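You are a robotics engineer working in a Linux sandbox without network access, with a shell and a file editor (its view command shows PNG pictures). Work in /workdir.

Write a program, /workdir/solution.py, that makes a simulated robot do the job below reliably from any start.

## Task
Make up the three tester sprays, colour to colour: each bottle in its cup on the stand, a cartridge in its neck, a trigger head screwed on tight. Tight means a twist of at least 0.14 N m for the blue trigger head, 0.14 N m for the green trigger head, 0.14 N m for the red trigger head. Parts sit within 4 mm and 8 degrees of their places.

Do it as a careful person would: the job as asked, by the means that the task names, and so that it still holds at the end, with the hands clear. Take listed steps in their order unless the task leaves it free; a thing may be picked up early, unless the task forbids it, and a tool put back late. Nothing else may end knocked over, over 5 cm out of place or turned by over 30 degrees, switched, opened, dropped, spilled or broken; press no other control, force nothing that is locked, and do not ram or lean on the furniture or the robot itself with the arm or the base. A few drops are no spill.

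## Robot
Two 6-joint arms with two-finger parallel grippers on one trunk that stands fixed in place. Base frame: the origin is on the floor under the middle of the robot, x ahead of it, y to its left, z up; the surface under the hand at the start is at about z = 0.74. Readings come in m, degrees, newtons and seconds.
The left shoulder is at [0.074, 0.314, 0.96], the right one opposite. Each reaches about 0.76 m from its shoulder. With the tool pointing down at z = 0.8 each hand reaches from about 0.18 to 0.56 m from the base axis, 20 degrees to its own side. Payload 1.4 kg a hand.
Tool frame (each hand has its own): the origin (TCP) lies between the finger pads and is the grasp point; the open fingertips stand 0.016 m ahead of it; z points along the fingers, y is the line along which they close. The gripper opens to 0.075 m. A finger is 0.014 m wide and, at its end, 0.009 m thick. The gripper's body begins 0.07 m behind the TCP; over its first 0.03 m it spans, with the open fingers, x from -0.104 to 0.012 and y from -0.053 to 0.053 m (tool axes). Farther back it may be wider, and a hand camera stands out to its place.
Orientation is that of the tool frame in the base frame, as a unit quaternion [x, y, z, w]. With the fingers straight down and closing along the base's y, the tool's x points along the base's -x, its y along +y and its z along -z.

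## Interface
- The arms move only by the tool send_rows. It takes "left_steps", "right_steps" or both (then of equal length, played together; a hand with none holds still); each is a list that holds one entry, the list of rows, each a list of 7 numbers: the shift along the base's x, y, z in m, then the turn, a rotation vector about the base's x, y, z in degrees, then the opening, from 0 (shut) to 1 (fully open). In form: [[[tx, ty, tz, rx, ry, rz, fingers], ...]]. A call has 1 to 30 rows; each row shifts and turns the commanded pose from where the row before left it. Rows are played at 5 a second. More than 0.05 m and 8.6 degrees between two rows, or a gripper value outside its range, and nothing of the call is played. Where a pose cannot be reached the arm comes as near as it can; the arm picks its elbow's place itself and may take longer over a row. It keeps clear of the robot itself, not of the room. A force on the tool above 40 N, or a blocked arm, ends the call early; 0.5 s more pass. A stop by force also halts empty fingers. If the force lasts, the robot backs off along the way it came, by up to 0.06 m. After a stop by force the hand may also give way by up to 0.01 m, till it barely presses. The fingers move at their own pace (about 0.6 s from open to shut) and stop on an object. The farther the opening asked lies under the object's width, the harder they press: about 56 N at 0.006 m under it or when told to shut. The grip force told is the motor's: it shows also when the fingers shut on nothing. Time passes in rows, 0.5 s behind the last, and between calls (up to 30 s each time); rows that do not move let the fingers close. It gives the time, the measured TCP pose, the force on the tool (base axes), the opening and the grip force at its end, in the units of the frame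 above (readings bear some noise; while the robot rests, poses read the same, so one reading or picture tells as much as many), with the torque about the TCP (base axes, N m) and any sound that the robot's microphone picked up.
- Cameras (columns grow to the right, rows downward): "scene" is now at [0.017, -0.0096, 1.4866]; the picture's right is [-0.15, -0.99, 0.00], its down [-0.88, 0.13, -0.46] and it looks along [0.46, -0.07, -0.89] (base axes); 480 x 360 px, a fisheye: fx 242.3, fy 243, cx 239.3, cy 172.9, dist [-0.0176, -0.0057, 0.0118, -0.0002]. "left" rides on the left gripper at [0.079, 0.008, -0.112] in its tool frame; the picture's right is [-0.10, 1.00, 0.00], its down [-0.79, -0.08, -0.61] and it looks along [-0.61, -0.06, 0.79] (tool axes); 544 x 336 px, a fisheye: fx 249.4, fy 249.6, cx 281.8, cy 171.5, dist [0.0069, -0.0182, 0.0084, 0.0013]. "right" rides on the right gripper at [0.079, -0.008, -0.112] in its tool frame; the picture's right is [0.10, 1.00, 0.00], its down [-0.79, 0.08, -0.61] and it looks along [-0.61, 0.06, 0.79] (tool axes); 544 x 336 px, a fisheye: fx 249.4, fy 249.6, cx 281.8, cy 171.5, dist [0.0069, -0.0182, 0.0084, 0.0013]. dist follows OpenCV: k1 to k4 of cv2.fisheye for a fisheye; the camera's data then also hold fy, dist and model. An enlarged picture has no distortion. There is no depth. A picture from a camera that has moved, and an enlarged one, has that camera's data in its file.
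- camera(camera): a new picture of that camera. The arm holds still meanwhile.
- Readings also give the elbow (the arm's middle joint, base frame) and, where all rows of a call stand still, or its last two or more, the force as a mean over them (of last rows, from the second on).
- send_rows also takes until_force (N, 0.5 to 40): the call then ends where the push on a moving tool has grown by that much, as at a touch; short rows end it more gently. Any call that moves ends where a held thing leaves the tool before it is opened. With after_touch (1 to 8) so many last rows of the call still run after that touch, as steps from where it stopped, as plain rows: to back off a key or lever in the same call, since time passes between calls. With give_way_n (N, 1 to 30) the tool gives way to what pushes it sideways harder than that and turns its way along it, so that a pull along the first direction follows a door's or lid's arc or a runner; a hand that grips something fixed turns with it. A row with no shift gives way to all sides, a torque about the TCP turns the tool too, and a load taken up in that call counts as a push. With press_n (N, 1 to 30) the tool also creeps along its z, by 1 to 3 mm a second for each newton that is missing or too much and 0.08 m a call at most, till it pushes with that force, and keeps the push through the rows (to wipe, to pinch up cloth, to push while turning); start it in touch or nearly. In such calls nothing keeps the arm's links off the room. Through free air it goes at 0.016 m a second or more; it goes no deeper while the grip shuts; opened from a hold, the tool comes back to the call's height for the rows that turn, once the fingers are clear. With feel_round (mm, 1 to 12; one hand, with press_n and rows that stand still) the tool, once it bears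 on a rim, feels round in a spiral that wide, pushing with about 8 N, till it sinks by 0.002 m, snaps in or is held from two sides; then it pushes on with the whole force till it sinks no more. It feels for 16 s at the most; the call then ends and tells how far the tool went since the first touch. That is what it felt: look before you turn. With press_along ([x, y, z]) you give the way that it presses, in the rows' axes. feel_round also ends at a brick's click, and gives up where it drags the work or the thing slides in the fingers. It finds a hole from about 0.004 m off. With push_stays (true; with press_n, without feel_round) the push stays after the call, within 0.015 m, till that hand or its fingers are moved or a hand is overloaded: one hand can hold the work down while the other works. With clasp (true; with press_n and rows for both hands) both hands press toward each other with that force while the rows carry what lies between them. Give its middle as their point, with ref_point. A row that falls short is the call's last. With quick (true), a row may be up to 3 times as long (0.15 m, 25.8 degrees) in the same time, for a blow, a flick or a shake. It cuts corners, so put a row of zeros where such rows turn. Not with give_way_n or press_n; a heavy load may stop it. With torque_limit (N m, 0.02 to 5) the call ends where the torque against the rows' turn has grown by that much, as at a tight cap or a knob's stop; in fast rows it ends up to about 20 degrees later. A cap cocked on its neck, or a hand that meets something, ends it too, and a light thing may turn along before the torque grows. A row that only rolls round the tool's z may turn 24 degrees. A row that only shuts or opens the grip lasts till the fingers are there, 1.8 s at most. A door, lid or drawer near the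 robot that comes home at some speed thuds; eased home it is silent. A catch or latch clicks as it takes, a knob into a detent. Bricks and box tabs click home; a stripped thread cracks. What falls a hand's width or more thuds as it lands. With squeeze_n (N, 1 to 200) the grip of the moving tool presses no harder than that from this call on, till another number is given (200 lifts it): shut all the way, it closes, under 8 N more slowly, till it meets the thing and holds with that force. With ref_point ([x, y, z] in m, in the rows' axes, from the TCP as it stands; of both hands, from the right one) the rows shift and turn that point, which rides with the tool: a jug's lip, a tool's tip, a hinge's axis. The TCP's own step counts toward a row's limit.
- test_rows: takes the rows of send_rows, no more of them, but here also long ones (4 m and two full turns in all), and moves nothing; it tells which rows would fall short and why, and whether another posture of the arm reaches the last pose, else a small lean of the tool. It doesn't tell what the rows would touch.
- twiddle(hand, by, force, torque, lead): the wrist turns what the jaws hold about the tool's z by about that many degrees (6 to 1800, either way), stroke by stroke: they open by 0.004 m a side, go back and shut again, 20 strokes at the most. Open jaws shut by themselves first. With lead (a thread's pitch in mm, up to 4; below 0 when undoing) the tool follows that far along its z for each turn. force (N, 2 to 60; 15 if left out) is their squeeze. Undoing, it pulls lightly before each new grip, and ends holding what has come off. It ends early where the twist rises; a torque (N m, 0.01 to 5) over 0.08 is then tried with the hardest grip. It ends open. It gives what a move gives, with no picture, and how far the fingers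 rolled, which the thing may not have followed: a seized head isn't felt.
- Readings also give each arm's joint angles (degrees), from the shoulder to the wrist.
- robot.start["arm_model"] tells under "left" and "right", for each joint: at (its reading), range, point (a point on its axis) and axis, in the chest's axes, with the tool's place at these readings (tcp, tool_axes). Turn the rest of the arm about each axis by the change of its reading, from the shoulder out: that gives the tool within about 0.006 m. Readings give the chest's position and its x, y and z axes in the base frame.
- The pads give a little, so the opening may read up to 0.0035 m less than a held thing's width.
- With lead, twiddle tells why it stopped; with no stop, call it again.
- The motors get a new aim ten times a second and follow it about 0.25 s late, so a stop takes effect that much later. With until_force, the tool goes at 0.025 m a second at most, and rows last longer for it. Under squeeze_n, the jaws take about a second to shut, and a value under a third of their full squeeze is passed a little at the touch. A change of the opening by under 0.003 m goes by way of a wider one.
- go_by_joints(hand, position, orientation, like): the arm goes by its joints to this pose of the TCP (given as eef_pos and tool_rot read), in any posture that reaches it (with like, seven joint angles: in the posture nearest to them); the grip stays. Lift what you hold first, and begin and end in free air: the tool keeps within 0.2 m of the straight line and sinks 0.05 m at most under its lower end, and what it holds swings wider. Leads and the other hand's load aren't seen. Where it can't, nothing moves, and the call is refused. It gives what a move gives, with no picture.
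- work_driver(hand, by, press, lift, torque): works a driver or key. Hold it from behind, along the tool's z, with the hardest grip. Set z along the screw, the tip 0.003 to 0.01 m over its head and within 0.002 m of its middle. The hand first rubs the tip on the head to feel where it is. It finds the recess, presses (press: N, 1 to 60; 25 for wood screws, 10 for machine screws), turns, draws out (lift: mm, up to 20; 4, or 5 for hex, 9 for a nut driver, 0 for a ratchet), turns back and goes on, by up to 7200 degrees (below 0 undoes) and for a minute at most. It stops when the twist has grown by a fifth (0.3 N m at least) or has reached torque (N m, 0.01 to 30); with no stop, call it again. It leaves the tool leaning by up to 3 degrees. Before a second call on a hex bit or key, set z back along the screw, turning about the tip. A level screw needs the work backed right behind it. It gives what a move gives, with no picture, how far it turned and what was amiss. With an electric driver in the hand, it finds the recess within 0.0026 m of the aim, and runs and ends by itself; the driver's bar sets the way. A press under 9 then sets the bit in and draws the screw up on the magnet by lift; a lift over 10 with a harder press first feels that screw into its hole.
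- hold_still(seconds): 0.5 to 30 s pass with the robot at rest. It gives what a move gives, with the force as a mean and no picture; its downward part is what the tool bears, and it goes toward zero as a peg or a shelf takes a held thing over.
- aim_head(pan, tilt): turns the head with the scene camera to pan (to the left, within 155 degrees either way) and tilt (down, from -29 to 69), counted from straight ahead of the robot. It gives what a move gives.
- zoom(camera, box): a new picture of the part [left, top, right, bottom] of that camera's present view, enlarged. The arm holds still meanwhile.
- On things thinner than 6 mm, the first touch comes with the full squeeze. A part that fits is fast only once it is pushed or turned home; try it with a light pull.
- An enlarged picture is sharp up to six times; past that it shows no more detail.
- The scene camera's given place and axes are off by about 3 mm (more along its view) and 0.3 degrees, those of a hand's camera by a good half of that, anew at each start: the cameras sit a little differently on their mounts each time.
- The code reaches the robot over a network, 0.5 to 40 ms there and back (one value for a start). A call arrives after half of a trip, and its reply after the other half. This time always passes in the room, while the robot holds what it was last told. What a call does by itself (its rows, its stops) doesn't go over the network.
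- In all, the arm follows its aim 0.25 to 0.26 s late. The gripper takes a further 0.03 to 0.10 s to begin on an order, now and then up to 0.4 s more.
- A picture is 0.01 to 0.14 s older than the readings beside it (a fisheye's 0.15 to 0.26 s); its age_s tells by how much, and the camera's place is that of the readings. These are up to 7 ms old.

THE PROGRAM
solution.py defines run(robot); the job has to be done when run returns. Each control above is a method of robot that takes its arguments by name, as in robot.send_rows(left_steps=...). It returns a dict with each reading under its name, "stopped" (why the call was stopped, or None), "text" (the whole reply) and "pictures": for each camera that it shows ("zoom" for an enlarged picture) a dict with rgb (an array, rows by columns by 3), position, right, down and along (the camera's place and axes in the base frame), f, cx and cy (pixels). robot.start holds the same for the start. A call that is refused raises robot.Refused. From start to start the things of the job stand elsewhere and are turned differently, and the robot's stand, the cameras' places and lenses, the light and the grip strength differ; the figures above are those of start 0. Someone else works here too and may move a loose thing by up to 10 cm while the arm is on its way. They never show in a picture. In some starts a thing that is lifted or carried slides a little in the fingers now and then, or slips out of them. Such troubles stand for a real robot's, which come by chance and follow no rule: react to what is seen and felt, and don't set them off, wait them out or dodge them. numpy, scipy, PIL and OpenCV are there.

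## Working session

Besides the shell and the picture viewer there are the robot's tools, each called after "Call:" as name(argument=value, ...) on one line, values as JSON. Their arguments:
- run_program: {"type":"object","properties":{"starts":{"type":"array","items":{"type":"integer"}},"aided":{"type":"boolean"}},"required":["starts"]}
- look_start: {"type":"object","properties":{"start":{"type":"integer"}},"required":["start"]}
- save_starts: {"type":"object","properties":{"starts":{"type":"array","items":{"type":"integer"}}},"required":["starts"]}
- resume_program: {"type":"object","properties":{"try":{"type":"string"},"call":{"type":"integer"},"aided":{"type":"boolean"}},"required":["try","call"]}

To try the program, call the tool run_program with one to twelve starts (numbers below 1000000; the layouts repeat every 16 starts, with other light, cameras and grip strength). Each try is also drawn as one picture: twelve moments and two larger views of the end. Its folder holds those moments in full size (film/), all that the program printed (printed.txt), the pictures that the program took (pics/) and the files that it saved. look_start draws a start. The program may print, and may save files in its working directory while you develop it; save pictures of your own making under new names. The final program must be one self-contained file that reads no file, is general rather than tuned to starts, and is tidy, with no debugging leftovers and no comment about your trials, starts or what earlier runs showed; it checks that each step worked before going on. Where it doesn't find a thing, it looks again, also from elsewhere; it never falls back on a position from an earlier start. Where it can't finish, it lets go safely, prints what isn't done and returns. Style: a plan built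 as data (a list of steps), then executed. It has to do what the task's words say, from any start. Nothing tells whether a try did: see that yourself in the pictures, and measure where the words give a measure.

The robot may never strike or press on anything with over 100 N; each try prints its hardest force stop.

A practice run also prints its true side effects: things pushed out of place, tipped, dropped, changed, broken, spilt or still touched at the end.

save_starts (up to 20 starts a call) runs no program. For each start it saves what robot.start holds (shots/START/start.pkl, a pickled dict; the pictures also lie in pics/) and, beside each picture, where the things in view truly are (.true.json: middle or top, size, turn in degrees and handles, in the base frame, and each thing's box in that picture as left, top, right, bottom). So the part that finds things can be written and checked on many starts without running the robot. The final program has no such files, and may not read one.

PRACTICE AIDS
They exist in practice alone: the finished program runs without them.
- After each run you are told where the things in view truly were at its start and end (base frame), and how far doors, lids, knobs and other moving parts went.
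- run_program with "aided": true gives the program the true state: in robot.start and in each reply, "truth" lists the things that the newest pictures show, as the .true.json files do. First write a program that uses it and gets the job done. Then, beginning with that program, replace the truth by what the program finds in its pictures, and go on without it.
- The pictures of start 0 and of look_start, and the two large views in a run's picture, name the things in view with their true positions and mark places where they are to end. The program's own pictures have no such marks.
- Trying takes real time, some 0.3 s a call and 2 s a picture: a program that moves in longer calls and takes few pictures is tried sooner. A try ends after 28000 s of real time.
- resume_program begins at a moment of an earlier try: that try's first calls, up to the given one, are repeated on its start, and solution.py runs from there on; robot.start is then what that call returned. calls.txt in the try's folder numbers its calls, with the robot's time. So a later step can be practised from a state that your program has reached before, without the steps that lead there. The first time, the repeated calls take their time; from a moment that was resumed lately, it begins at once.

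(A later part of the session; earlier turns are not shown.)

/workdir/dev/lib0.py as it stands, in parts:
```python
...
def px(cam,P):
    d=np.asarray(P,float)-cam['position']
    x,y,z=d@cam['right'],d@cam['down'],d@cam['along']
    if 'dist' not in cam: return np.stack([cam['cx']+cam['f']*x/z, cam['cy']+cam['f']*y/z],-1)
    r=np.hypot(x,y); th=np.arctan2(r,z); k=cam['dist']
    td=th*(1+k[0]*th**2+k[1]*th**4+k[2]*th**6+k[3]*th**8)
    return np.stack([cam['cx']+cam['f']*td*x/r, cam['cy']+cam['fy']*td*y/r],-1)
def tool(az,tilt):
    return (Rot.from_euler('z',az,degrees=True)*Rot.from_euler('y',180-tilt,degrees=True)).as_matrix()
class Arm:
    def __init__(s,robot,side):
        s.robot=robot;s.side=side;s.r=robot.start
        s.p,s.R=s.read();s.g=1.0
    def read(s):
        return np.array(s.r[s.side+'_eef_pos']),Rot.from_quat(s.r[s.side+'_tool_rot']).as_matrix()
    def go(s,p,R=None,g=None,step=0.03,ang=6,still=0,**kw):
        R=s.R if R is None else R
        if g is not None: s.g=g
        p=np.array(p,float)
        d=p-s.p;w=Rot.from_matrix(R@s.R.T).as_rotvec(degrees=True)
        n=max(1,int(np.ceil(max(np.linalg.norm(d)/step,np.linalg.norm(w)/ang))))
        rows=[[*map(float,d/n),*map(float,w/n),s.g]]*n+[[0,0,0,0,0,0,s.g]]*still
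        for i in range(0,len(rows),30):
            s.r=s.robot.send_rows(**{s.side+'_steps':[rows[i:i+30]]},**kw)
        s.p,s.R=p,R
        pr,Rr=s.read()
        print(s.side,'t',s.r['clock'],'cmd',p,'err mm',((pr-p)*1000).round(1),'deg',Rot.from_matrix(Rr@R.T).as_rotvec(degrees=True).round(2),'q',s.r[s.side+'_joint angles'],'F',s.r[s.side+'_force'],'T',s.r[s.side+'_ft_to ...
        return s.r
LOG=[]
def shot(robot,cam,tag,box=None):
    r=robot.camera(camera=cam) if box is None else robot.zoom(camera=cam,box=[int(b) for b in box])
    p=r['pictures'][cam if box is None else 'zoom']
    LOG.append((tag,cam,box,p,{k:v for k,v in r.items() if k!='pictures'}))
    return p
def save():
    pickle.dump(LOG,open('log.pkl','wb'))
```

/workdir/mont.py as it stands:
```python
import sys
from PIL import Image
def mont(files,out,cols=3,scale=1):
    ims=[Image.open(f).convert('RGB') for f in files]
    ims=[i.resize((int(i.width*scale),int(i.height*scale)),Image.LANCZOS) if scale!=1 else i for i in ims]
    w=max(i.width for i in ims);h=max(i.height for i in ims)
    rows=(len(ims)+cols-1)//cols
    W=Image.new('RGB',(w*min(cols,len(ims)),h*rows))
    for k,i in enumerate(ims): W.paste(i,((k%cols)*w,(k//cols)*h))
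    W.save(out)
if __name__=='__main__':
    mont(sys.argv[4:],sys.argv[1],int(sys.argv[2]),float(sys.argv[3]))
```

```bash
cd /workdir; ls runs/004_start4 runs/004_start4/pics | tr '\n' ' '; head -80 runs/004_start4/printed.txt | cut -c1-260
```

```text
runs/004_start4: calls.txt film film.png log.pkl pics printed.txt solution.py  runs/004_start4/pics: 000_left.json 000_left.png 000_right.json 000_right.png 000_scene.json 000_scene.png 006_left.json 006_left.png 061_left.json 061_left.png 062_zoom.json 062_zoom.png 065_left.json 065_left.png 067_left.json 067_left.png 068_scene.json 068_scene.png 070_left.json 070_left.png 072_left.json 072_left.png 076_right.json 076_right.png 078_right.json 078_right.png 079_zoom.json 079_zoom.png 081_right.json 081_right.png 082_zoom.json 082_zoom.png 086_right.json 086_right.png 088_right.json 088_right.png 089_zoom.json 089_zoom.png /workdir/runs/004_start4 ['.link', 'solution.py', 'printed.txt', 'pics'] True
left t 3.1 cmd [0.33 0.33 1.  ] err mm [-5.2 -2.7 -4.1] deg [-0.87  2.84 -2.2 ] q [-8.4, -21.0, 0.0, 121.0, 48.4, 83.6, -8.5] F [3.8, 1.4, 2.9] T [-0.05, 0.11, -0.11] gap 0.0747 None []
clock: 3.1
left_eef_pos: [0.3248, 0.3273, 0.9959]
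left_tool_rot: [0.016, 0.961, -0.013, 0.277]
left_force: [3.8, 1.4, 2.9]
left_ft_torque: [-0.05, 0.11, -0.11]
left_finger_gap: 0.0747
left_grasp_force: 0.0
left_joint angles: [-8.4, -21.0, 0.0, 121.0, 48.4, 83.6, -8.5]
left_elbow: [-0.0138, 0.2869, 1.2061]
right_eef_pos: [0.3789, -0.4102, 0.8833]
right_tool_rot: [-0.01, 1.0, -0.007, 0.003]
right_force: [0.4, 0.1, -0.5]
right_ft_torque: [0.06, 0.01, 0.0]
right_finger_gap: 0.075
right_grasp_force: 0.1
right_joint angles: [-16.5, 25.8, 0.0, 94.9, 58.6, 90.6, -17.6]
right_elbow: [0.1903, -0.336, 1.1992]
left joints allow a turn about the tool's z of: [120.0, -130.0]
chest position: [0.0001, 0.0002, 0.9599]
chest axes: [[1.0, 0.0, 0.0], [0.0, 1.0, 0.0], [0.0, 0.0, 1.0]]
head pan, tilt: [-0.1, 58.1]
1.9799482822418213
left t 4.4 cmd [0.33 0.33 1.  ] err mm [ 1.6 -2.2 -1.6] deg [-0.96  1.17 -1.14] q [-8.4, -21.0, 0.0, 121.0, 46.6, 83.9, -7.4] F [3.3, 1.4, 3.4] T [-0.03, 0.09, -0.08] gap 0.0747 None []
left t 5.8 cmd [0.33 0.33 1.  ] err mm [ 1.5 -2.2 -1.7] deg [-0.96  1.17 -1.14] q [-8.3, -21.0, 0.0, 121.0, 46.6, 83.9, -7.4] F [3.5, 1.8, 4.0] T [-0.09, 0.09, -0.13] gap 0.0747 None []
left t 6.6 cmd [0.3315 0.33   1.    ] err mm [ 0.  -2.2 -1.9] deg [-0.96  1.17 -1.14] q [-8.3, -21.0, 0.0, 121.1, 46.6, 84.0, -7.3] F [2.3, 1.8, 2.4] T [-0.04, 0.08, -0.05] gap 0.0747 None []
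left t 7.3 cmd [0.333 0.33  1.   ] err mm [-1.5 -2.3 -2. ] deg [-0.96  1.17 -1.14] q [-8.3, -21.0, 0.0, 121.1, 46.6, 84.0, -7.3] F [1.4, 1.3, 1.8] T [-0.04, 0.1, -0.12] gap 0.0747 None []
left t 8.1 cmd [0.3345 0.33   1.    ] err mm [-2.7 -2.2 -2.1] deg [-1.    1.17 -1.03] q [-8.3, -21.0, 0.0, 121.1, 46.5, 84.0, -7.3] F [0.5, 0.4, 0.4] T [-0.05, 0.06, -0.07] gap 0.0747 None []
left t 8.8 cmd [0.336 0.33  1.   ] err mm [-4.1 -2.  -2.1] deg [-1.    1.17 -1.03] q [-8.3, -21.0, 0.0, 121.1, 46.4, 84.0, -7.3] F [0.3, 1.0, 0.7] T [-0.04, 0.08, -0.08] gap 0.0747 None []
left t 9.7 cmd [0.3375 0.33   1.    ] err mm [-4.5 -2.2 -1.6] deg [-0.89  0.92 -1.  ] q [-8.3, -21.0, 0.0, 121.2, 46.1, 84.0, -7.3] F [-1.0, 0.5, 0.5] T [-0.07, 0.09, -0.1] gap 0.0747 None []
left t 10.4 cmd [0.339 0.33  1.   ] err mm [-5.7 -1.5 -1.6] deg [-0.67  0.81 -0.93] q [-8.3, -20.9, 0.0, 121.2, 46.0, 84.3, -7.2] F [-1.2, 1.4, 0.3] T [-0.07, 0.1, -0.08] gap 0.0747 None []
left t 11.2 cmd [0.3405 0.33   1.    ] err mm [-6.8 -1.5 -1.6] deg [-0.67  0.81 -0.93] q [-8.3, -20.9, 0.0, 121.2, 45.9, 84.3, -7.2] F [-1.4, 0.2, -0.3] T [-0.05, 0.08, -0.1] gap 0.0747 None []
left t 11.9 cmd [0.342 0.33  1.   ] err mm [-7.5 -1.3 -3. ] deg [-0.7   0.92 -0.82] q [-8.2, -20.6, 0.0, 121.2, 45.8, 84.3, -7.2] F [-2.9, 0.5, -0.8] T [-0.09, 0.09, -0.1] gap 0.0747 None []
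left t 12.7 cmd [0.3405 0.33   1.    ] err mm [-5.6 -1.2 -2.9] deg [-0.67  0.92 -0.93] q [-8.2, -20.5, 0.0, 121.2, 45.7, 84.4, -7.2] F [-1.8, 1.2, -1.1] T [-0.06, 0.06, -0.12] gap 0.0747 None []
left t 13.4 cmd [0.339 0.33  1.   ] err mm [-4.2 -1.1 -2.7] deg [-0.67  0.92 -0.93] q [-8.2, -20.6, 0.0, 121.1, 45.8, 84.4, -7.2] F [-0.4, 2.3, -0.1] T [-0.04, 0.09, -0.05] gap 0.0747 None []
left t 14.2 cmd [0.3375 0.33   1.    ] err mm [-2.8 -1.  -2.5] deg [-0.56  0.92 -0.9 ] q [-8.2, -20.6, 0.0, 121.1, 45.8, 84.4, -7.2] F [0.8, 0.5, 0.0] T [-0.06, 0.04, -0.05] gap 0.0747 None []
left t 14.9 cmd [0.336 0.33  1.   ] err mm [-1.5 -1.2 -2.5] deg [-0.56  0.92 -0.9 ] q [-8.2, -20.6, 0.0, 121.1, 45.8, 84.4, -7.2] F [1.9, 0.8, 0.9] T [-0.06, 0.03, -0.08] gap 0.0747 None []
left t 15.7 cmd [0.3345 0.33   1.    ] err mm [-0.1 -1.1 -2.4] deg [-0.56  0.92 -0.9 ] q [-8.3, -20.6, 0.0, 121.1, 45.9, 84.4, -7.3] F [3.6, 1.8, 1.6] T [-0.07, 0.03, -0.06] gap 0.0747 None []
left t 16.4 cmd [0.333 0.33  1.   ] err mm [ 1.3 -1.1 -2.4] deg [-0.56  0.92 -0.9 ] q [-8.3, -20.6, 0.0, 121.1, 45.9, 84.4, -7.3] F [2.6, 1.1, 1.2] T [-0.05, 0.03, -0.1] gap 0.0747 None []
left t 17.2 cmd [0.3315 0.33   1.    ] err mm [ 2.4 -1.2  0.4] deg [-0.45  0.45 -0.86] q [-8.2, -21.2, 0.0, 121.1, 45.9, 84.4, -7.2] F [3.9, 1.4, 3.4] T [-0.05, 0.0, -0.08] gap 0.0747 None []
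left t 17.9 cmd [0.33 0.33 1.  ] err mm [ 3.6 -0.9  1. ] deg [-0.45  0.2  -0.86] q [-8.3, -21.4, 0.0, 121.1, 45.9, 84.4, -7.3] F [4.3, 0.7, 1.7] T [-0.03, 0.03, -0.1] gap 0.0747 None []
left t 18.6 cmd [0.33   0.3315 1.    ] err mm [ 2.8 -1.4  0.1] deg [-0.48  0.31 -0.75] q [-8.5, -21.5, 0.0, 121.3, 45.9, 84.3, -7.3] F [5.0, 0.7, 2.9] T [-0.04, 0.08, -0.06] gap 0.0747 None []
left t 19.4 cmd [0.33  0.333 1.   ] err mm [ 2.7 -2.5  0. ] deg [-0.52  0.31 -0.64] q [-8.6, -21.4, 0.0, 121.3, 45.9, 84.3, -7.4] F [3.8, -0.2, 2.4] T [-0.04, 0.03, -0.04] gap 0.0747 None []
left t 20.1 cmd [0.33   0.3345 1.    ] err mm [ 2.6 -3.2  0.1] deg [-0.55  0.45 -0.53] q [-8.8, -21.4, 0.0, 121.3, 45.9, 84.3, -7.4] F [2.7, 0.2, 2.0] T [-0.02, 0.01, -0.03] gap 0.0747 None []
left t 20.9 cmd [0.33  0.336 1.   ] err mm [ 2.3 -2.3 -0.1] deg [-0.47  0.45 -0.03] q [-9.4, -21.4, 0.0, 121.3, 45.9, 84.2, -7.5] F [2.1, 1.0, 1.8] T [-0.06, 0.01, 0.04] gap 0.0747 None []
left t 21.6 cmd [0.33   0.3375 1.    ] err mm [ 2.2 -2.5 -0.3] deg [-0.51  0.45  0.08] q [-9.6, -21.4, 0.0, 121.3, 45.9, 84.2, -7.5] F [3.5, -0.5, 2.0] T [-0.04, -0.04, 0.05] gap 0.0747 None []
left t 22.4 cmd [0.33  0.339 1.   ] err mm [ 1.8 -2.2 -0.3] deg [-0.47  0.45  0.33] q [-10.0, -21.4, 0.0, 121.3, 45.9, 84.1, -7.7] F [2.7, -1.5, 1.3] T [-0.05, 0.02, 0.03] gap 0.0747 None []
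left t 23.1 cmd [0.33   0.3405 1.    ] err mm [ 1.6 -1.4 -0.4] deg [-0.28  0.45  0.51] q [-10.5, -21.4, 0.0, 121.3, 45.9, 84.1, -8.1] F [1.4, -0.2, 1.3] T [-0.06, 0.0, 0.07] gap 0.0747 None []
left t 23.9 cmd [0.33  0.342 1.   ] err mm [ 1.2 -0.9 -0.5] deg [-0.17  0.45  0.55] q [-10.8, -21.4, 0.0, 121.3, 45.9, 84.1, -8.4] F [2.6, -1.0, 2.0] T [0.01, 0.02, 0.07] gap 0.0747 None []
left t 24.6 cmd [0.33   0.3405 1.    ] err mm [ 1.2  0.5 -0.5] deg [-0.06  0.45  0.58] q [-10.8, -21.4, 0.0, 121.3, 45.9, 84.1, -8.5] F [2.2, -1.1, 1.5] T [-0.03, 0.05, 0.07] gap 0.0747 None []
left t 25.4 cmd [0.33  0.339 1.   ] err mm [ 1.2  2.  -0.5] deg [-0.06  0.45  0.58] q [-10.8, -21.4, 0.0, 121.3, 45.9, 84.1, -8.4] F [1.7, -0.3, 1.2] T [0.0, 0.01, 0.08] gap 0.0747 None []
left t 26.1 cmd [0.33   0.3375 1.    ] err mm [ 1.2  2.1 -0.5] deg [-0.1   0.45  0.33] q [-10.5, -21.4, 0.0, 121.3, 45.9, 84.1, -8.4] F [3.0, 1.2, 1.3] T [0.03, 0.04, -0.01] gap 0.0747 None []
left t 26.9 cmd [0.33  0.336 1.   ] err mm [ 1.5  2.7 -0.3] deg [-0.03  0.45  0.11] q [-10.3, -21.5, 0.0, 121.4, 45.9, 84.2, -8.3] F [2.8, 1.6, 2.0] T [-0.01, 0.01, -0.03] gap 0.0747 None []
left t 27.6 cmd [0.33   0.3345 1.    ] err mm [ 1.6  2.7 -0.5] deg [-0.11  0.45 -0.03] q [-10.0, -21.5, 0.0, 121.4, 45.9, 84.2, -8.3] F [2.6, 1.5, 2.0] T [0.02, 0.03, -0.03] gap 0.0747 None []
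left t 28.4 cmd [0.33  0.333 1.   ] err mm [ 2.   2.1 -0.2] deg [-0.08  0.45 -0.51] q [-9.5, -21.5, 0.0, 121.4, 45.9, 84.3, -8.2] F [2.8, 2.3, 2.3] T [-0.02, 0.01, -0.07] gap 0.0747 None []
left t 29.1 cmd [0.33   0.3315 1.    ] err mm [ 2.2  1.  -0.6] deg [-0.12  0.34 -0.76] q [-9.0, -21.5, 0.0, 121.4, 45.9, 84.3, -8.0] F [2.7, 2.0, 1.4] T [0.01, 0.0, -0.11] gap 0.0747 None []
left t 29.9 cmd [0.33 0.33 1.  ] err mm [ 1.9  1.4 -0.5] deg [-0.2   0.45 -0.9 ] q [-8.8, -21.5, 0.0, 121.4, 45.9, 84.4, -7.8] F [3.0, 2.5, 1.0] T [-0.04, 0.03, -0.06] gap 0.0747 None []
left t 30.7 cmd [0.33   0.33   1.0015] err mm [ 1.9  1.2 -2. ] deg [-0.23  0.34 -0.79] q [-8.7, -21.5, 0.0, 121.4, 45.9, 84.4, -7.7] F [2.9, 1.4, 1.4] T [-0.02, -0.06, -0.11] gap 0.0747 None []
left t 31.4 cmd [0.33  0.33  1.003] err mm [ 2.   0.5 -3.6] deg [-0.31  0.45 -0.94] q [-8.6, -21.5, 0.0, 121.4, 45.9, 84.4, -7.6] F [2.0, 2.2, 0.4] T [-0.04, -0.02, -0.05] gap 0.0747 None []
left t 32.2 cmd [0.33   0.33   1.0045] err mm [ 2.4 -0.3 -5.1] deg [-0.45  0.45 -0.86] q [-8.4, -21.5, 0.0, 121.4, 45.9, 84.4, -7.5] F [1.2, 2.8, 0.7] T [-0.04, -0.06, -0.13] gap 0.0747 None []
left t 32.9 cmd [0.33  0.33  1.006] err mm [ 2.4 -0.2 -6.5] deg [-0.45  0.45 -0.86] q [-8.4, -21.5, 0.0, 121.4, 45.9, 84.4, -7.5] F [0.9, 1.8, -1.0] T [-0.02, -0.03, -0.07] gap 0.0747 None []
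left t 33.6 cmd [0.33   0.33   1.0075] err mm [ 2.5 -0.2 -7.9] deg [-0.45  0.45 -0.86] q [-8.4, -21.5, 0.0, 121.4, 45.9, 84.4, -7.5] F [0.4, 2.3, -2.3] T [-0.05, -0.11, -0.12] gap 0.0747 None []
left t 34.4 cmd [0.33  0.33  1.009] err mm [ 1.6 -0.4 -9.5] deg [-0.45  0.56 -0.86] q [-8.4, -21.5, 0.0, 121.3, 46.2, 84.4, -7.5] F [0.0, 0.9, -2.9] T [-0.01, -0.12, -0.09] gap 0.0747 None []
left t 35.2 cmd [0.33   0.33   1.0105] err mm [ 1.8 -0.4 -9.5] deg [-0.45  0.56 -0.86] q [-8.4, -21.4, 0.0, 121.0, 46.5, 84.4, -7.5] F [0.0, 0.6, -4.4] T [-0.02, -0.08, -0.08] gap 0.0747 None []
left t 35.9 cmd [0.33  0.33  1.012] err mm [  1.5  -0.5 -10.2] deg [-0.45  0.56 -0.86] q [-8.4, -21.4, 0.0, 120.8, 46.7, 84.4, -7.5] F [-0.5, 0.7, -3.6] T [-0.01, -0.13, -0.12] gap 0.0747 None []
left t 36.6 cmd [0.33   0.33   1.0105] err mm [ 1.3 -0.5 -8.6] deg [-0.45  0.56 -0.86] q [-8.4, -21.5, 0.0, 120.8, 46.7, 84.4, -7.5] F [0.1, 2.3, -3.2] T [0.0, -0.09, -0.1] gap 0.0747 None []
left t 37.4 cmd [0.33  0.33  1.009] err mm [ 1.4 -0.5 -7. ] deg [-0.45  0.56 -0.86] q [-8.4, -21.5, 0.0, 120.8, 46.7, 84.4, -7.4] F [1.8, 0.9, -1.8] T [-0.01, -0.03, -0.07] gap 0.0747 None []
left t 38.2 cmd [0.33   0.33   1.0075] err mm [ 1.3 -0.6 -5.5] deg [-0.45  0.56 -0.86] q [-8.4, -21.5, 0.0, 120.8, 46.7, 84.4, -7.4] F [0.7, 1.9, -0.6] T [-0.04, -0.05, -0.11] gap 0.0747 None []
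left t 38.9 cmd [0.33  0.33  1.006] err mm [ 1.3 -0.6 -3.9] deg [-0.45  0.56 -0.86] q [-8.4, -21.5, 0.0, 120.8, 46.7, 84.4, -7.4] F [1.4, 1.2, -0.2] T [-0.04, 0.0, -0.08] gap 0.0747 None []
left t 39.7 cmd [0.33   0.33   1.0045] err mm [ 1.2 -0.6 -2.4] deg [-0.45  0.56 -0.86] q [-8.4, -21.5, 0.0, 120.8, 46.7, 84.4, -7.4] F [2.7, 1.4, 0.0] T [-0.02, 0.02, -0.08] gap 0.0747 None []
left t 40.4 cmd [0.33  0.33  1.003] err mm [ 1.1 -0.6 -1. ] deg [-0.45  0.56 -0.86] q [-8.4, -21.6, 0.0, 120.8, 46.7, 84.4, -7.4] F [2.3, 1.6, 1.5] T [-0.07, 0.04, -0.1] gap 0.0747 None []
left t 41.2 cmd [0.33   0.33   1.0015] err mm [ 0.7 -0.8 -0.2] deg [-0.45  0.7  -0.86] q [-8.4, -21.6, 0.0, 121.0, 46.7, 84.4, -7.4] F [3.2, 1.8, 2.3] T [-0.07, 0.09, -0.04] gap 0.0747 None []
left t 41.9 cmd [0.33 0.33 1.  ] err mm [ 0.5 -0.6  0.7] deg [-0.45  0.81 -0.86] q [-8.4, -21.6, 0.0, 121.1, 46.7, 84.4, -7.4] F [3.8, 2.2, 2.5] T [-0.04, 0.07, -0.09] gap 0.0747 None []
1.9322566986083984
2.493013620376587
left t 43.5 cmd [0.36 0.2  0.98] err mm [-11.5   0.9  -7.1] deg [-0.06  2.27 -1.18] q [18.0, -13.1, 0.0, 121.1, 39.2, 87.6, -2.2] F [-4.3, 1.3, -2.7] T [0.01, 0.13, -0.09] gap 0.0747 None []
left t 45.1 cmd [0.42 0.1  0.95] err mm [-9.3  7.4 -2.7] deg [ 0.28  1.55 -0.45] q [28.2, 8.0, 0.0, 107.1, 31.4, 88.4, -1.5] F [-5.2, 3.3, -1.1] T [0.01, 0.12, -0.01] gap 0.0747 None []
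left t 46.4 cmd [0.42 0.1  0.86] err mm [-4.2  3.   7.9] deg [ 0.22  1.34 -0.43] q [28.5, 15.2, 0.0, 117.7, 13.3, 88.5, -1.3] F [1.2, 0.5, 1.2] T [0.02, 0.11, -0.02] gap 0.0747 None []
left t 49.4 cmd [0.4  0.16 0.87] err mm [-0.6 -2.7  0. ] deg [-1.33  0.02 -1.87] q [35.4, 15.9, 0.0, 117.1, 30.8, 131.7, 67.8] F [-2.9, 5.2, -1.2] T [-0.13, 0.0, -0.06] gap 0.0747 None []
```

```bash
cd /workdir/runs/004_start4/pics; python3 ../../../mont.py /tmp/a.png 3 1 061_left.png 065_left.png 067_left.png 070_left.png 072_left.png 068_scene.png 076_right.png 078_right.png 081_right.png 086_right.png 088_right.png; python3 ../../../mont.py /tmp/b.png 2 1.2 062_zoom.png 079_zoom.png 082_zoom.png 089_zoom.png; cat 062_zoom.json; python3 -c "
from PIL import Image; print(Image.open('062_zoom.png').size)"
```

```text
{"position": [0.2015, 0.3396, 1.0488], "right": [0.0979, 0.9941, 0.0474], "down": [0.3073, -0.0755, 0.9486], "along": [0.9466, -0.0782, -0.3129], "f": 572.4, "cx": 215.8, "cy": 366.7, "age_s": 0.221}(544, 544)
```

View /tmp/a.png

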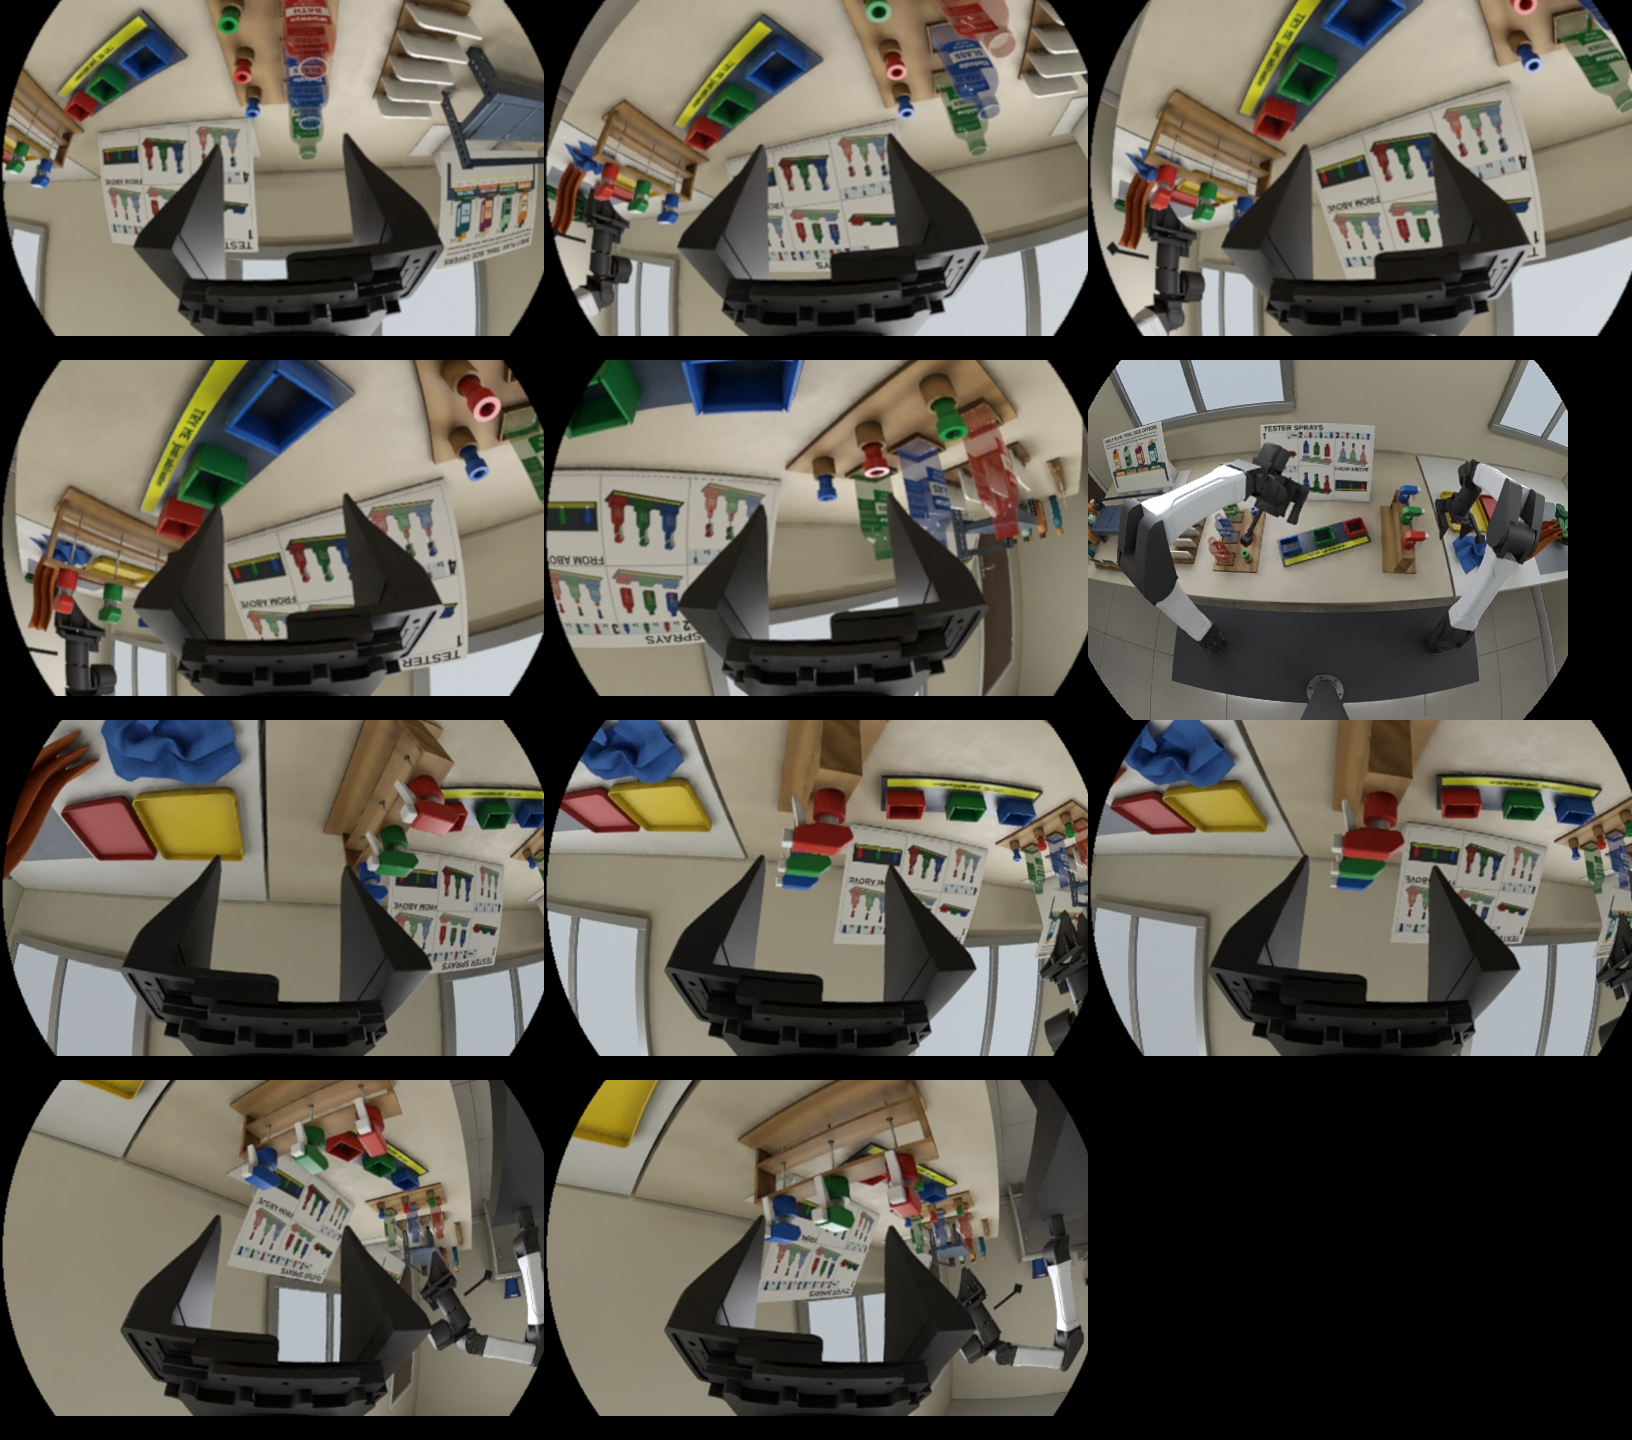

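View /tmp/b.png

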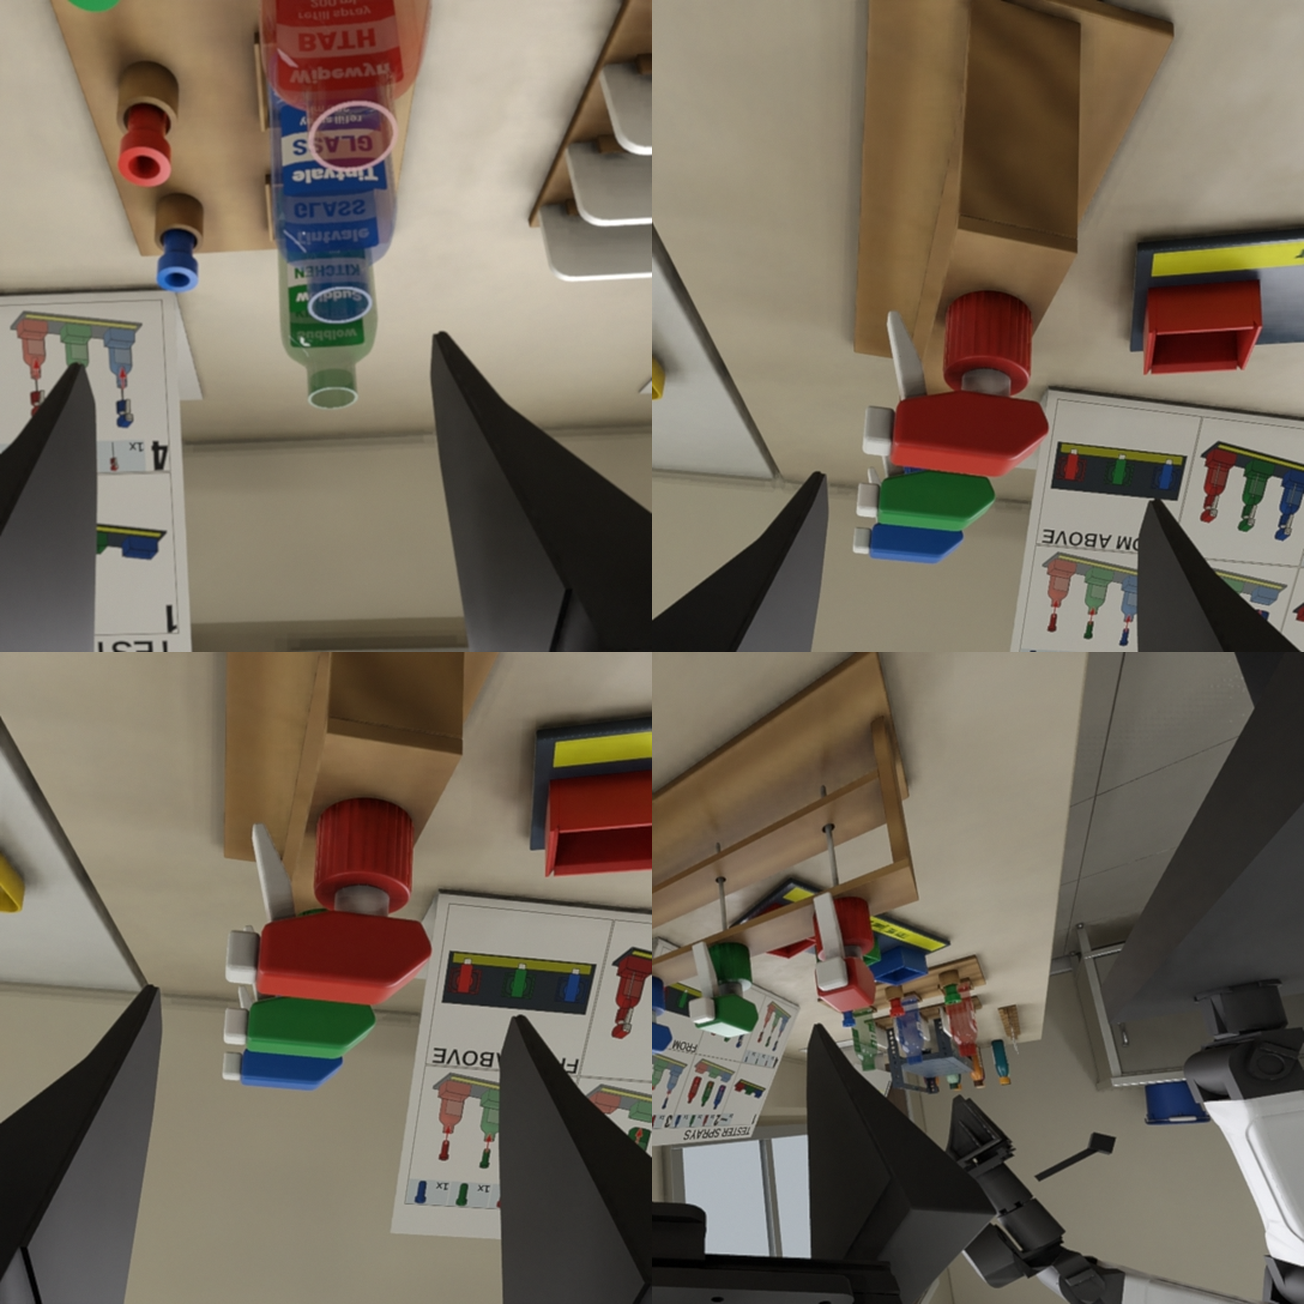

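```bash
cd /workdir/dev; sed -i 's/^        print(s.side,.t.,s.r\[.clock.\]/        if s.verbose: print(s.side,"t",s.r["clock"]/; s/s.p,s.R=s.read();s.g=1.0/s.p,s.R=s.read();s.g=1.0;s.verbose=False/' lib0.py
python3 - <<'E'
s=open('lib0.py').read()
s=s.replace("        s.p,s.R=p,R\n","        s.p,s.R=p,R\n        extra=[l for l in s.r['text'].split('\\n') if not l.startswith(('clock','left_','right_','chest','head','left joints','right joints'))]\n        if extra or s.r['stopped']: print(p,extra,s.r['stopped'])\n        global LAST; LAST={k:v for k,v in s.r.items() if k!='pictures'}\n")
s=s.replace("{k:v for k,v in r.items() if k!='pictures'}))","{k:v for k,v in r.items() if k!='pictures'},LAST))")
s=s.replace("LOG=[]","LOG=[];LAST=None")
s+='''
def zat(robot,cam,tag,pic,P,w):
    u,v=px(pic,P);H,W=pic['rgb'].shape[:2]
    u=np.clip(u,w,W-w);v=np.clip(v,w,H-w)
    return shot(robot,cam,tag,[u-w,v-w,u+w,v+w])
'''
open('lib0.py','w').write(s)
E
cat > e2.py <<'E'
def run(robot):
    L=Arm(robot,'left');Rr=Arm(robot,'right')
    robot.aim_head(pan=0,tilt=58)
    s=shot(robot,'scene','s0')
    for P in [[0.415,0.115,0.76],[0.45,0.005,0.76],[0.485,-0.105,0.76]]: zat(robot,'scene','scup',s,P,22)
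    zat(robot,'scene','sstand',s,[0.44,0.0,0.76],62)
    zat(robot,'scene','sboard',s,[0.45,0.32,0.79],50)
    zat(robot,'scene','srack',s,[0.45,-0.27,0.81],50)
    L.go([0.33,0.33,1.0],tool(0,35))
    for p,az,t in [([0.36,0.33,0.97],0,25),([0.45,0.33,0.96],0,30),([0.53,0.33,0.95],0,30),([0.50,0.25,0.96],30,25),([0.42,0.24,0.88],0,25),([0.42,0.18,0.88],45,25),([0.42,0.115,0.9],-20,30),([0.42,0.115,0.83],-20,20),([0.45,0.0,0.92],-37,35),([0.48,-0.10,0.92],-45,40),([0.45,0.0,0.92],0,35),([0.45,0.0,0.92],-75,35),([0.45,0.0,0.84],-37,35),([0.38,0.1,0.95],-10,10),([0.42,0.115,0.9],-20,30)]:
        L.go(p,tool(az,t),still=2);pic=shot(robot,'left','L')
        if p==[0.42,0.115,0.83]: zat(robot,'left','Lcup',pic,[0.415,0.115,0.765],90)
        if p==[0.42,0.24,0.88]: zat(robot,'left','Lcart',pic,[0.453,0.266,0.78],60)
        if p==[0.42,0.18,0.88]: zat(robot,'left','Lbot',pic,[0.453,0.354,0.82],110)
        if p==[0.36,0.33,0.97]: zat(robot,'left','Lbot2',pic,[0.363,0.354,0.83],90)
    L.go([0.33,0.33,1.0],tool(0,35))
    Rr.go([0.379,-0.41,0.98])
    for p,az,t in [([0.36,-0.33,1.0],0,25),([0.37,-0.27,0.97],0,25),([0.46,-0.27,0.97],0,30),([0.54,-0.27,0.97],0,35),([0.44,-0.33,0.96],70,30),([0.44,-0.22,0.96],-60,30),([0.44,-0.16,0.96],-60,30),([0.44,-0.16,0.88],-50,30),([0.44,-0.10,0.95],20,30),([0.45,0.0,0.92],37,35),([0.42,0.11,0.95],45,40),([0.45,0.0,0.92],0,35),([0.45,0.0,0.92],75,35),([0.44,-0.10,0.95],20,30)]:
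        Rr.go(p,tool(az,t),still=2);pic=shot(robot,'right','R')
        if p==[0.37,-0.27,0.97]: zat(robot,'right','Rhead',pic,[0.366,-0.269,0.88],70)
        if p==[0.44,-0.33,0.96]: zat(robot,'right','Rhead2',pic,[0.456,-0.269,0.86],80)
        if p==[0.44,-0.16,0.88]: zat(robot,'right','Rhead3',pic,[0.546,-0.269,0.84],110)
    save()
E
cat lib0.py e2.py > ../solution.py
```

```text
(no output)
```

Call:
run_program(starts=[4], aided=true)

```text
start 4: the program ran to its end; ended at 76 s after 76 calls; force stops 0; side effects: none; picture: runs/005_start4/film.png
truly, at the start (base frame, m): tester stand middle [0.442, 0.005, 0.76], turned -72.0 degrees; blue tester bottle middle [0.453, 0.354, 0.816], turned -90.0 degrees; blue cartridge middle [0.543, 0.266, 0.774], turned -90.0 degrees; green tester bottle middle [0.543, 0.354, 0.816], turned -90.0 degrees; green cartridge middle [0.363, 0.266, 0.774], turned -90.0 degrees; red tester bottle middle [0.363, 0.354, 0.816], turned -90.0 degrees; red cartridge middle [0.453, 0.266, 0.774], turned -90.0 degrees; blue trigger head middle [0.546, -0.284, 0.836], turned -5.0 degrees; green trigger head middle [0.456, -0.276, 0.836], turned -5.0 degrees; red trigger head middle [0.366, -0.269, 0.836], turned -5.0 degrees; sprayer board middle [0.457, -0.265, 0.796], turned -95.0 degrees; blue dishcloth middle [0.381, -0.602, 0.753]; shelf divider middle [0.36, 0.547, 0.775], turned 0.0 degrees; yellow tray middle [0.58, -0.602, 0.752], turned -90.0 degrees; shelf divider middle [0.41, 0.547, 0.775], turned 0.0 degrees; shelf divider middle [0.46, 0.547, 0.775], turned 0.0 degrees
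truly, at the end (base frame, m): tester stand middle [0.442, 0.005, 0.76], turned -72.0 degrees; blue tester bottle middle [0.453, 0.354, 0.816], turned -90.0 degrees; blue cartridge middle [0.543, 0.266, 0.774], turned -90.0 degrees; green tester bottle middle [0.543, 0.354, 0.816], turned -90.0 degrees; green cartridge middle [0.363, 0.266, 0.774], turned -90.0 degrees; red tester bottle middle [0.363, 0.354, 0.816], turned -90.0 degrees; red cartridge middle [0.453, 0.266, 0.774], turned -90.0 degrees; blue trigger head middle [0.546, -0.284, 0.836], turned -5.0 degrees; green trigger head middle [0.456, -0.276, 0.836], turned -5.0 degrees; red trigger head middle [0.366, -0.269, 0.836], turned -5.0 degrees; sprayer board middle [0.457, -0.265, 0.796], turned -95.0 degrees; bottle board middle [0.453, 0.316, 0.756], turned -90.0 degrees; shelf divider middle [0.36, 0.547, 0.775], turned 0.0 degrees; shelf divider middle [0.41, 0.547, 0.775], turned 0.0 degrees; tester leaflet middle [0.722, 0.033, 0.873], turned -92.0 degrees; shelf divider middle [0.46, 0.547, 0.775], turned 0.0 degrees
```

```bash
cd /workdir/dev; cat > show.py <<'E'
import pickle,sys,numpy as np,cv2
from PIL import Image
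def grid(ims,cols,out,scale=1,labels=None):
    ims=[cv2.resize(i,None,fx=scale,fy=scale,interpolation=cv2.INTER_CUBIC) if scale!=1 else i.copy() for i in ims]
    w=max(i.shape[1] for i in ims);h=max(i.shape[0] for i in ims)
    W=np.zeros((h*((len(ims)+cols-1)//cols),w*min(cols,len(ims)),3),np.uint8)
    for k,i in enumerate(ims):
        i=np.ascontiguousarray(i)
        if labels: cv2.putText(i,str(labels[k]),(4,14),0,0.5,(255,0,255),1)
        W[(k//cols)*h:(k//cols)*h+i.shape[0],(k%cols)*w:(k%cols)*w+i.shape[1]]=i
    Image.fromarray(W).save(out)
E
python3 - <<'E'
from show import *
L=pickle.load(open('../runs/005_start4/log.pkl','rb'))
print([(i,l[0]) for i,l in enumerate(L)])
z=[(i,l) for i,l in enumerate(L) if l[2] is not None and l[1]!='scene']+[(i,L[i]) for i in (1,2)]
grid([l[3]['rgb'] if l[1]=='scene' else l[3]['rgb'][::-1,::-1] for i,l in z],3,'/tmp/a.png',1,[(i,l[0]) for i,l in z])
z=[(i,l) for i,l in enumerate(L) if l[2] is None and l[1]!='scene']
grid([l[3]['rgb'][::-1,::-1] for i,l in z],5,'/tmp/b.png',0.7,[(i,l[0]) for i,l in z])
E
```

```text
[(0, 's0'), (1, 'scup'), (2, 'scup'), (3, 'scup'), (4, 'sstand'), (5, 'sboard'), (6, 'srack'), (7, 'L'), (8, 'Lbot2'), (9, 'L'), (10, 'L'), (11, 'L'), (12, 'L'), (13, 'Lcart'), (14, 'L'), (15, 'Lbot'), (16, 'L'), (17, 'L'), (18, 'Lcup'), (19, 'L'), (20, 'L'), (21, 'L'), (22, 'L'), (23, 'L'), (24, 'L'), (25, 'L'), (26, 'R'), (27, 'R'), (28, 'Rhead'), (29, 'R'), (30, 'R'), (31, 'R'), (32, 'Rhead2'), (33, 'R'), (34, 'R'), (35, 'R'), (36, 'Rhead3'), (37, 'R'), (38, 'R'), (39, 'R'), (40, 'R'), (41, 'R'), (42, 'R')]
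```

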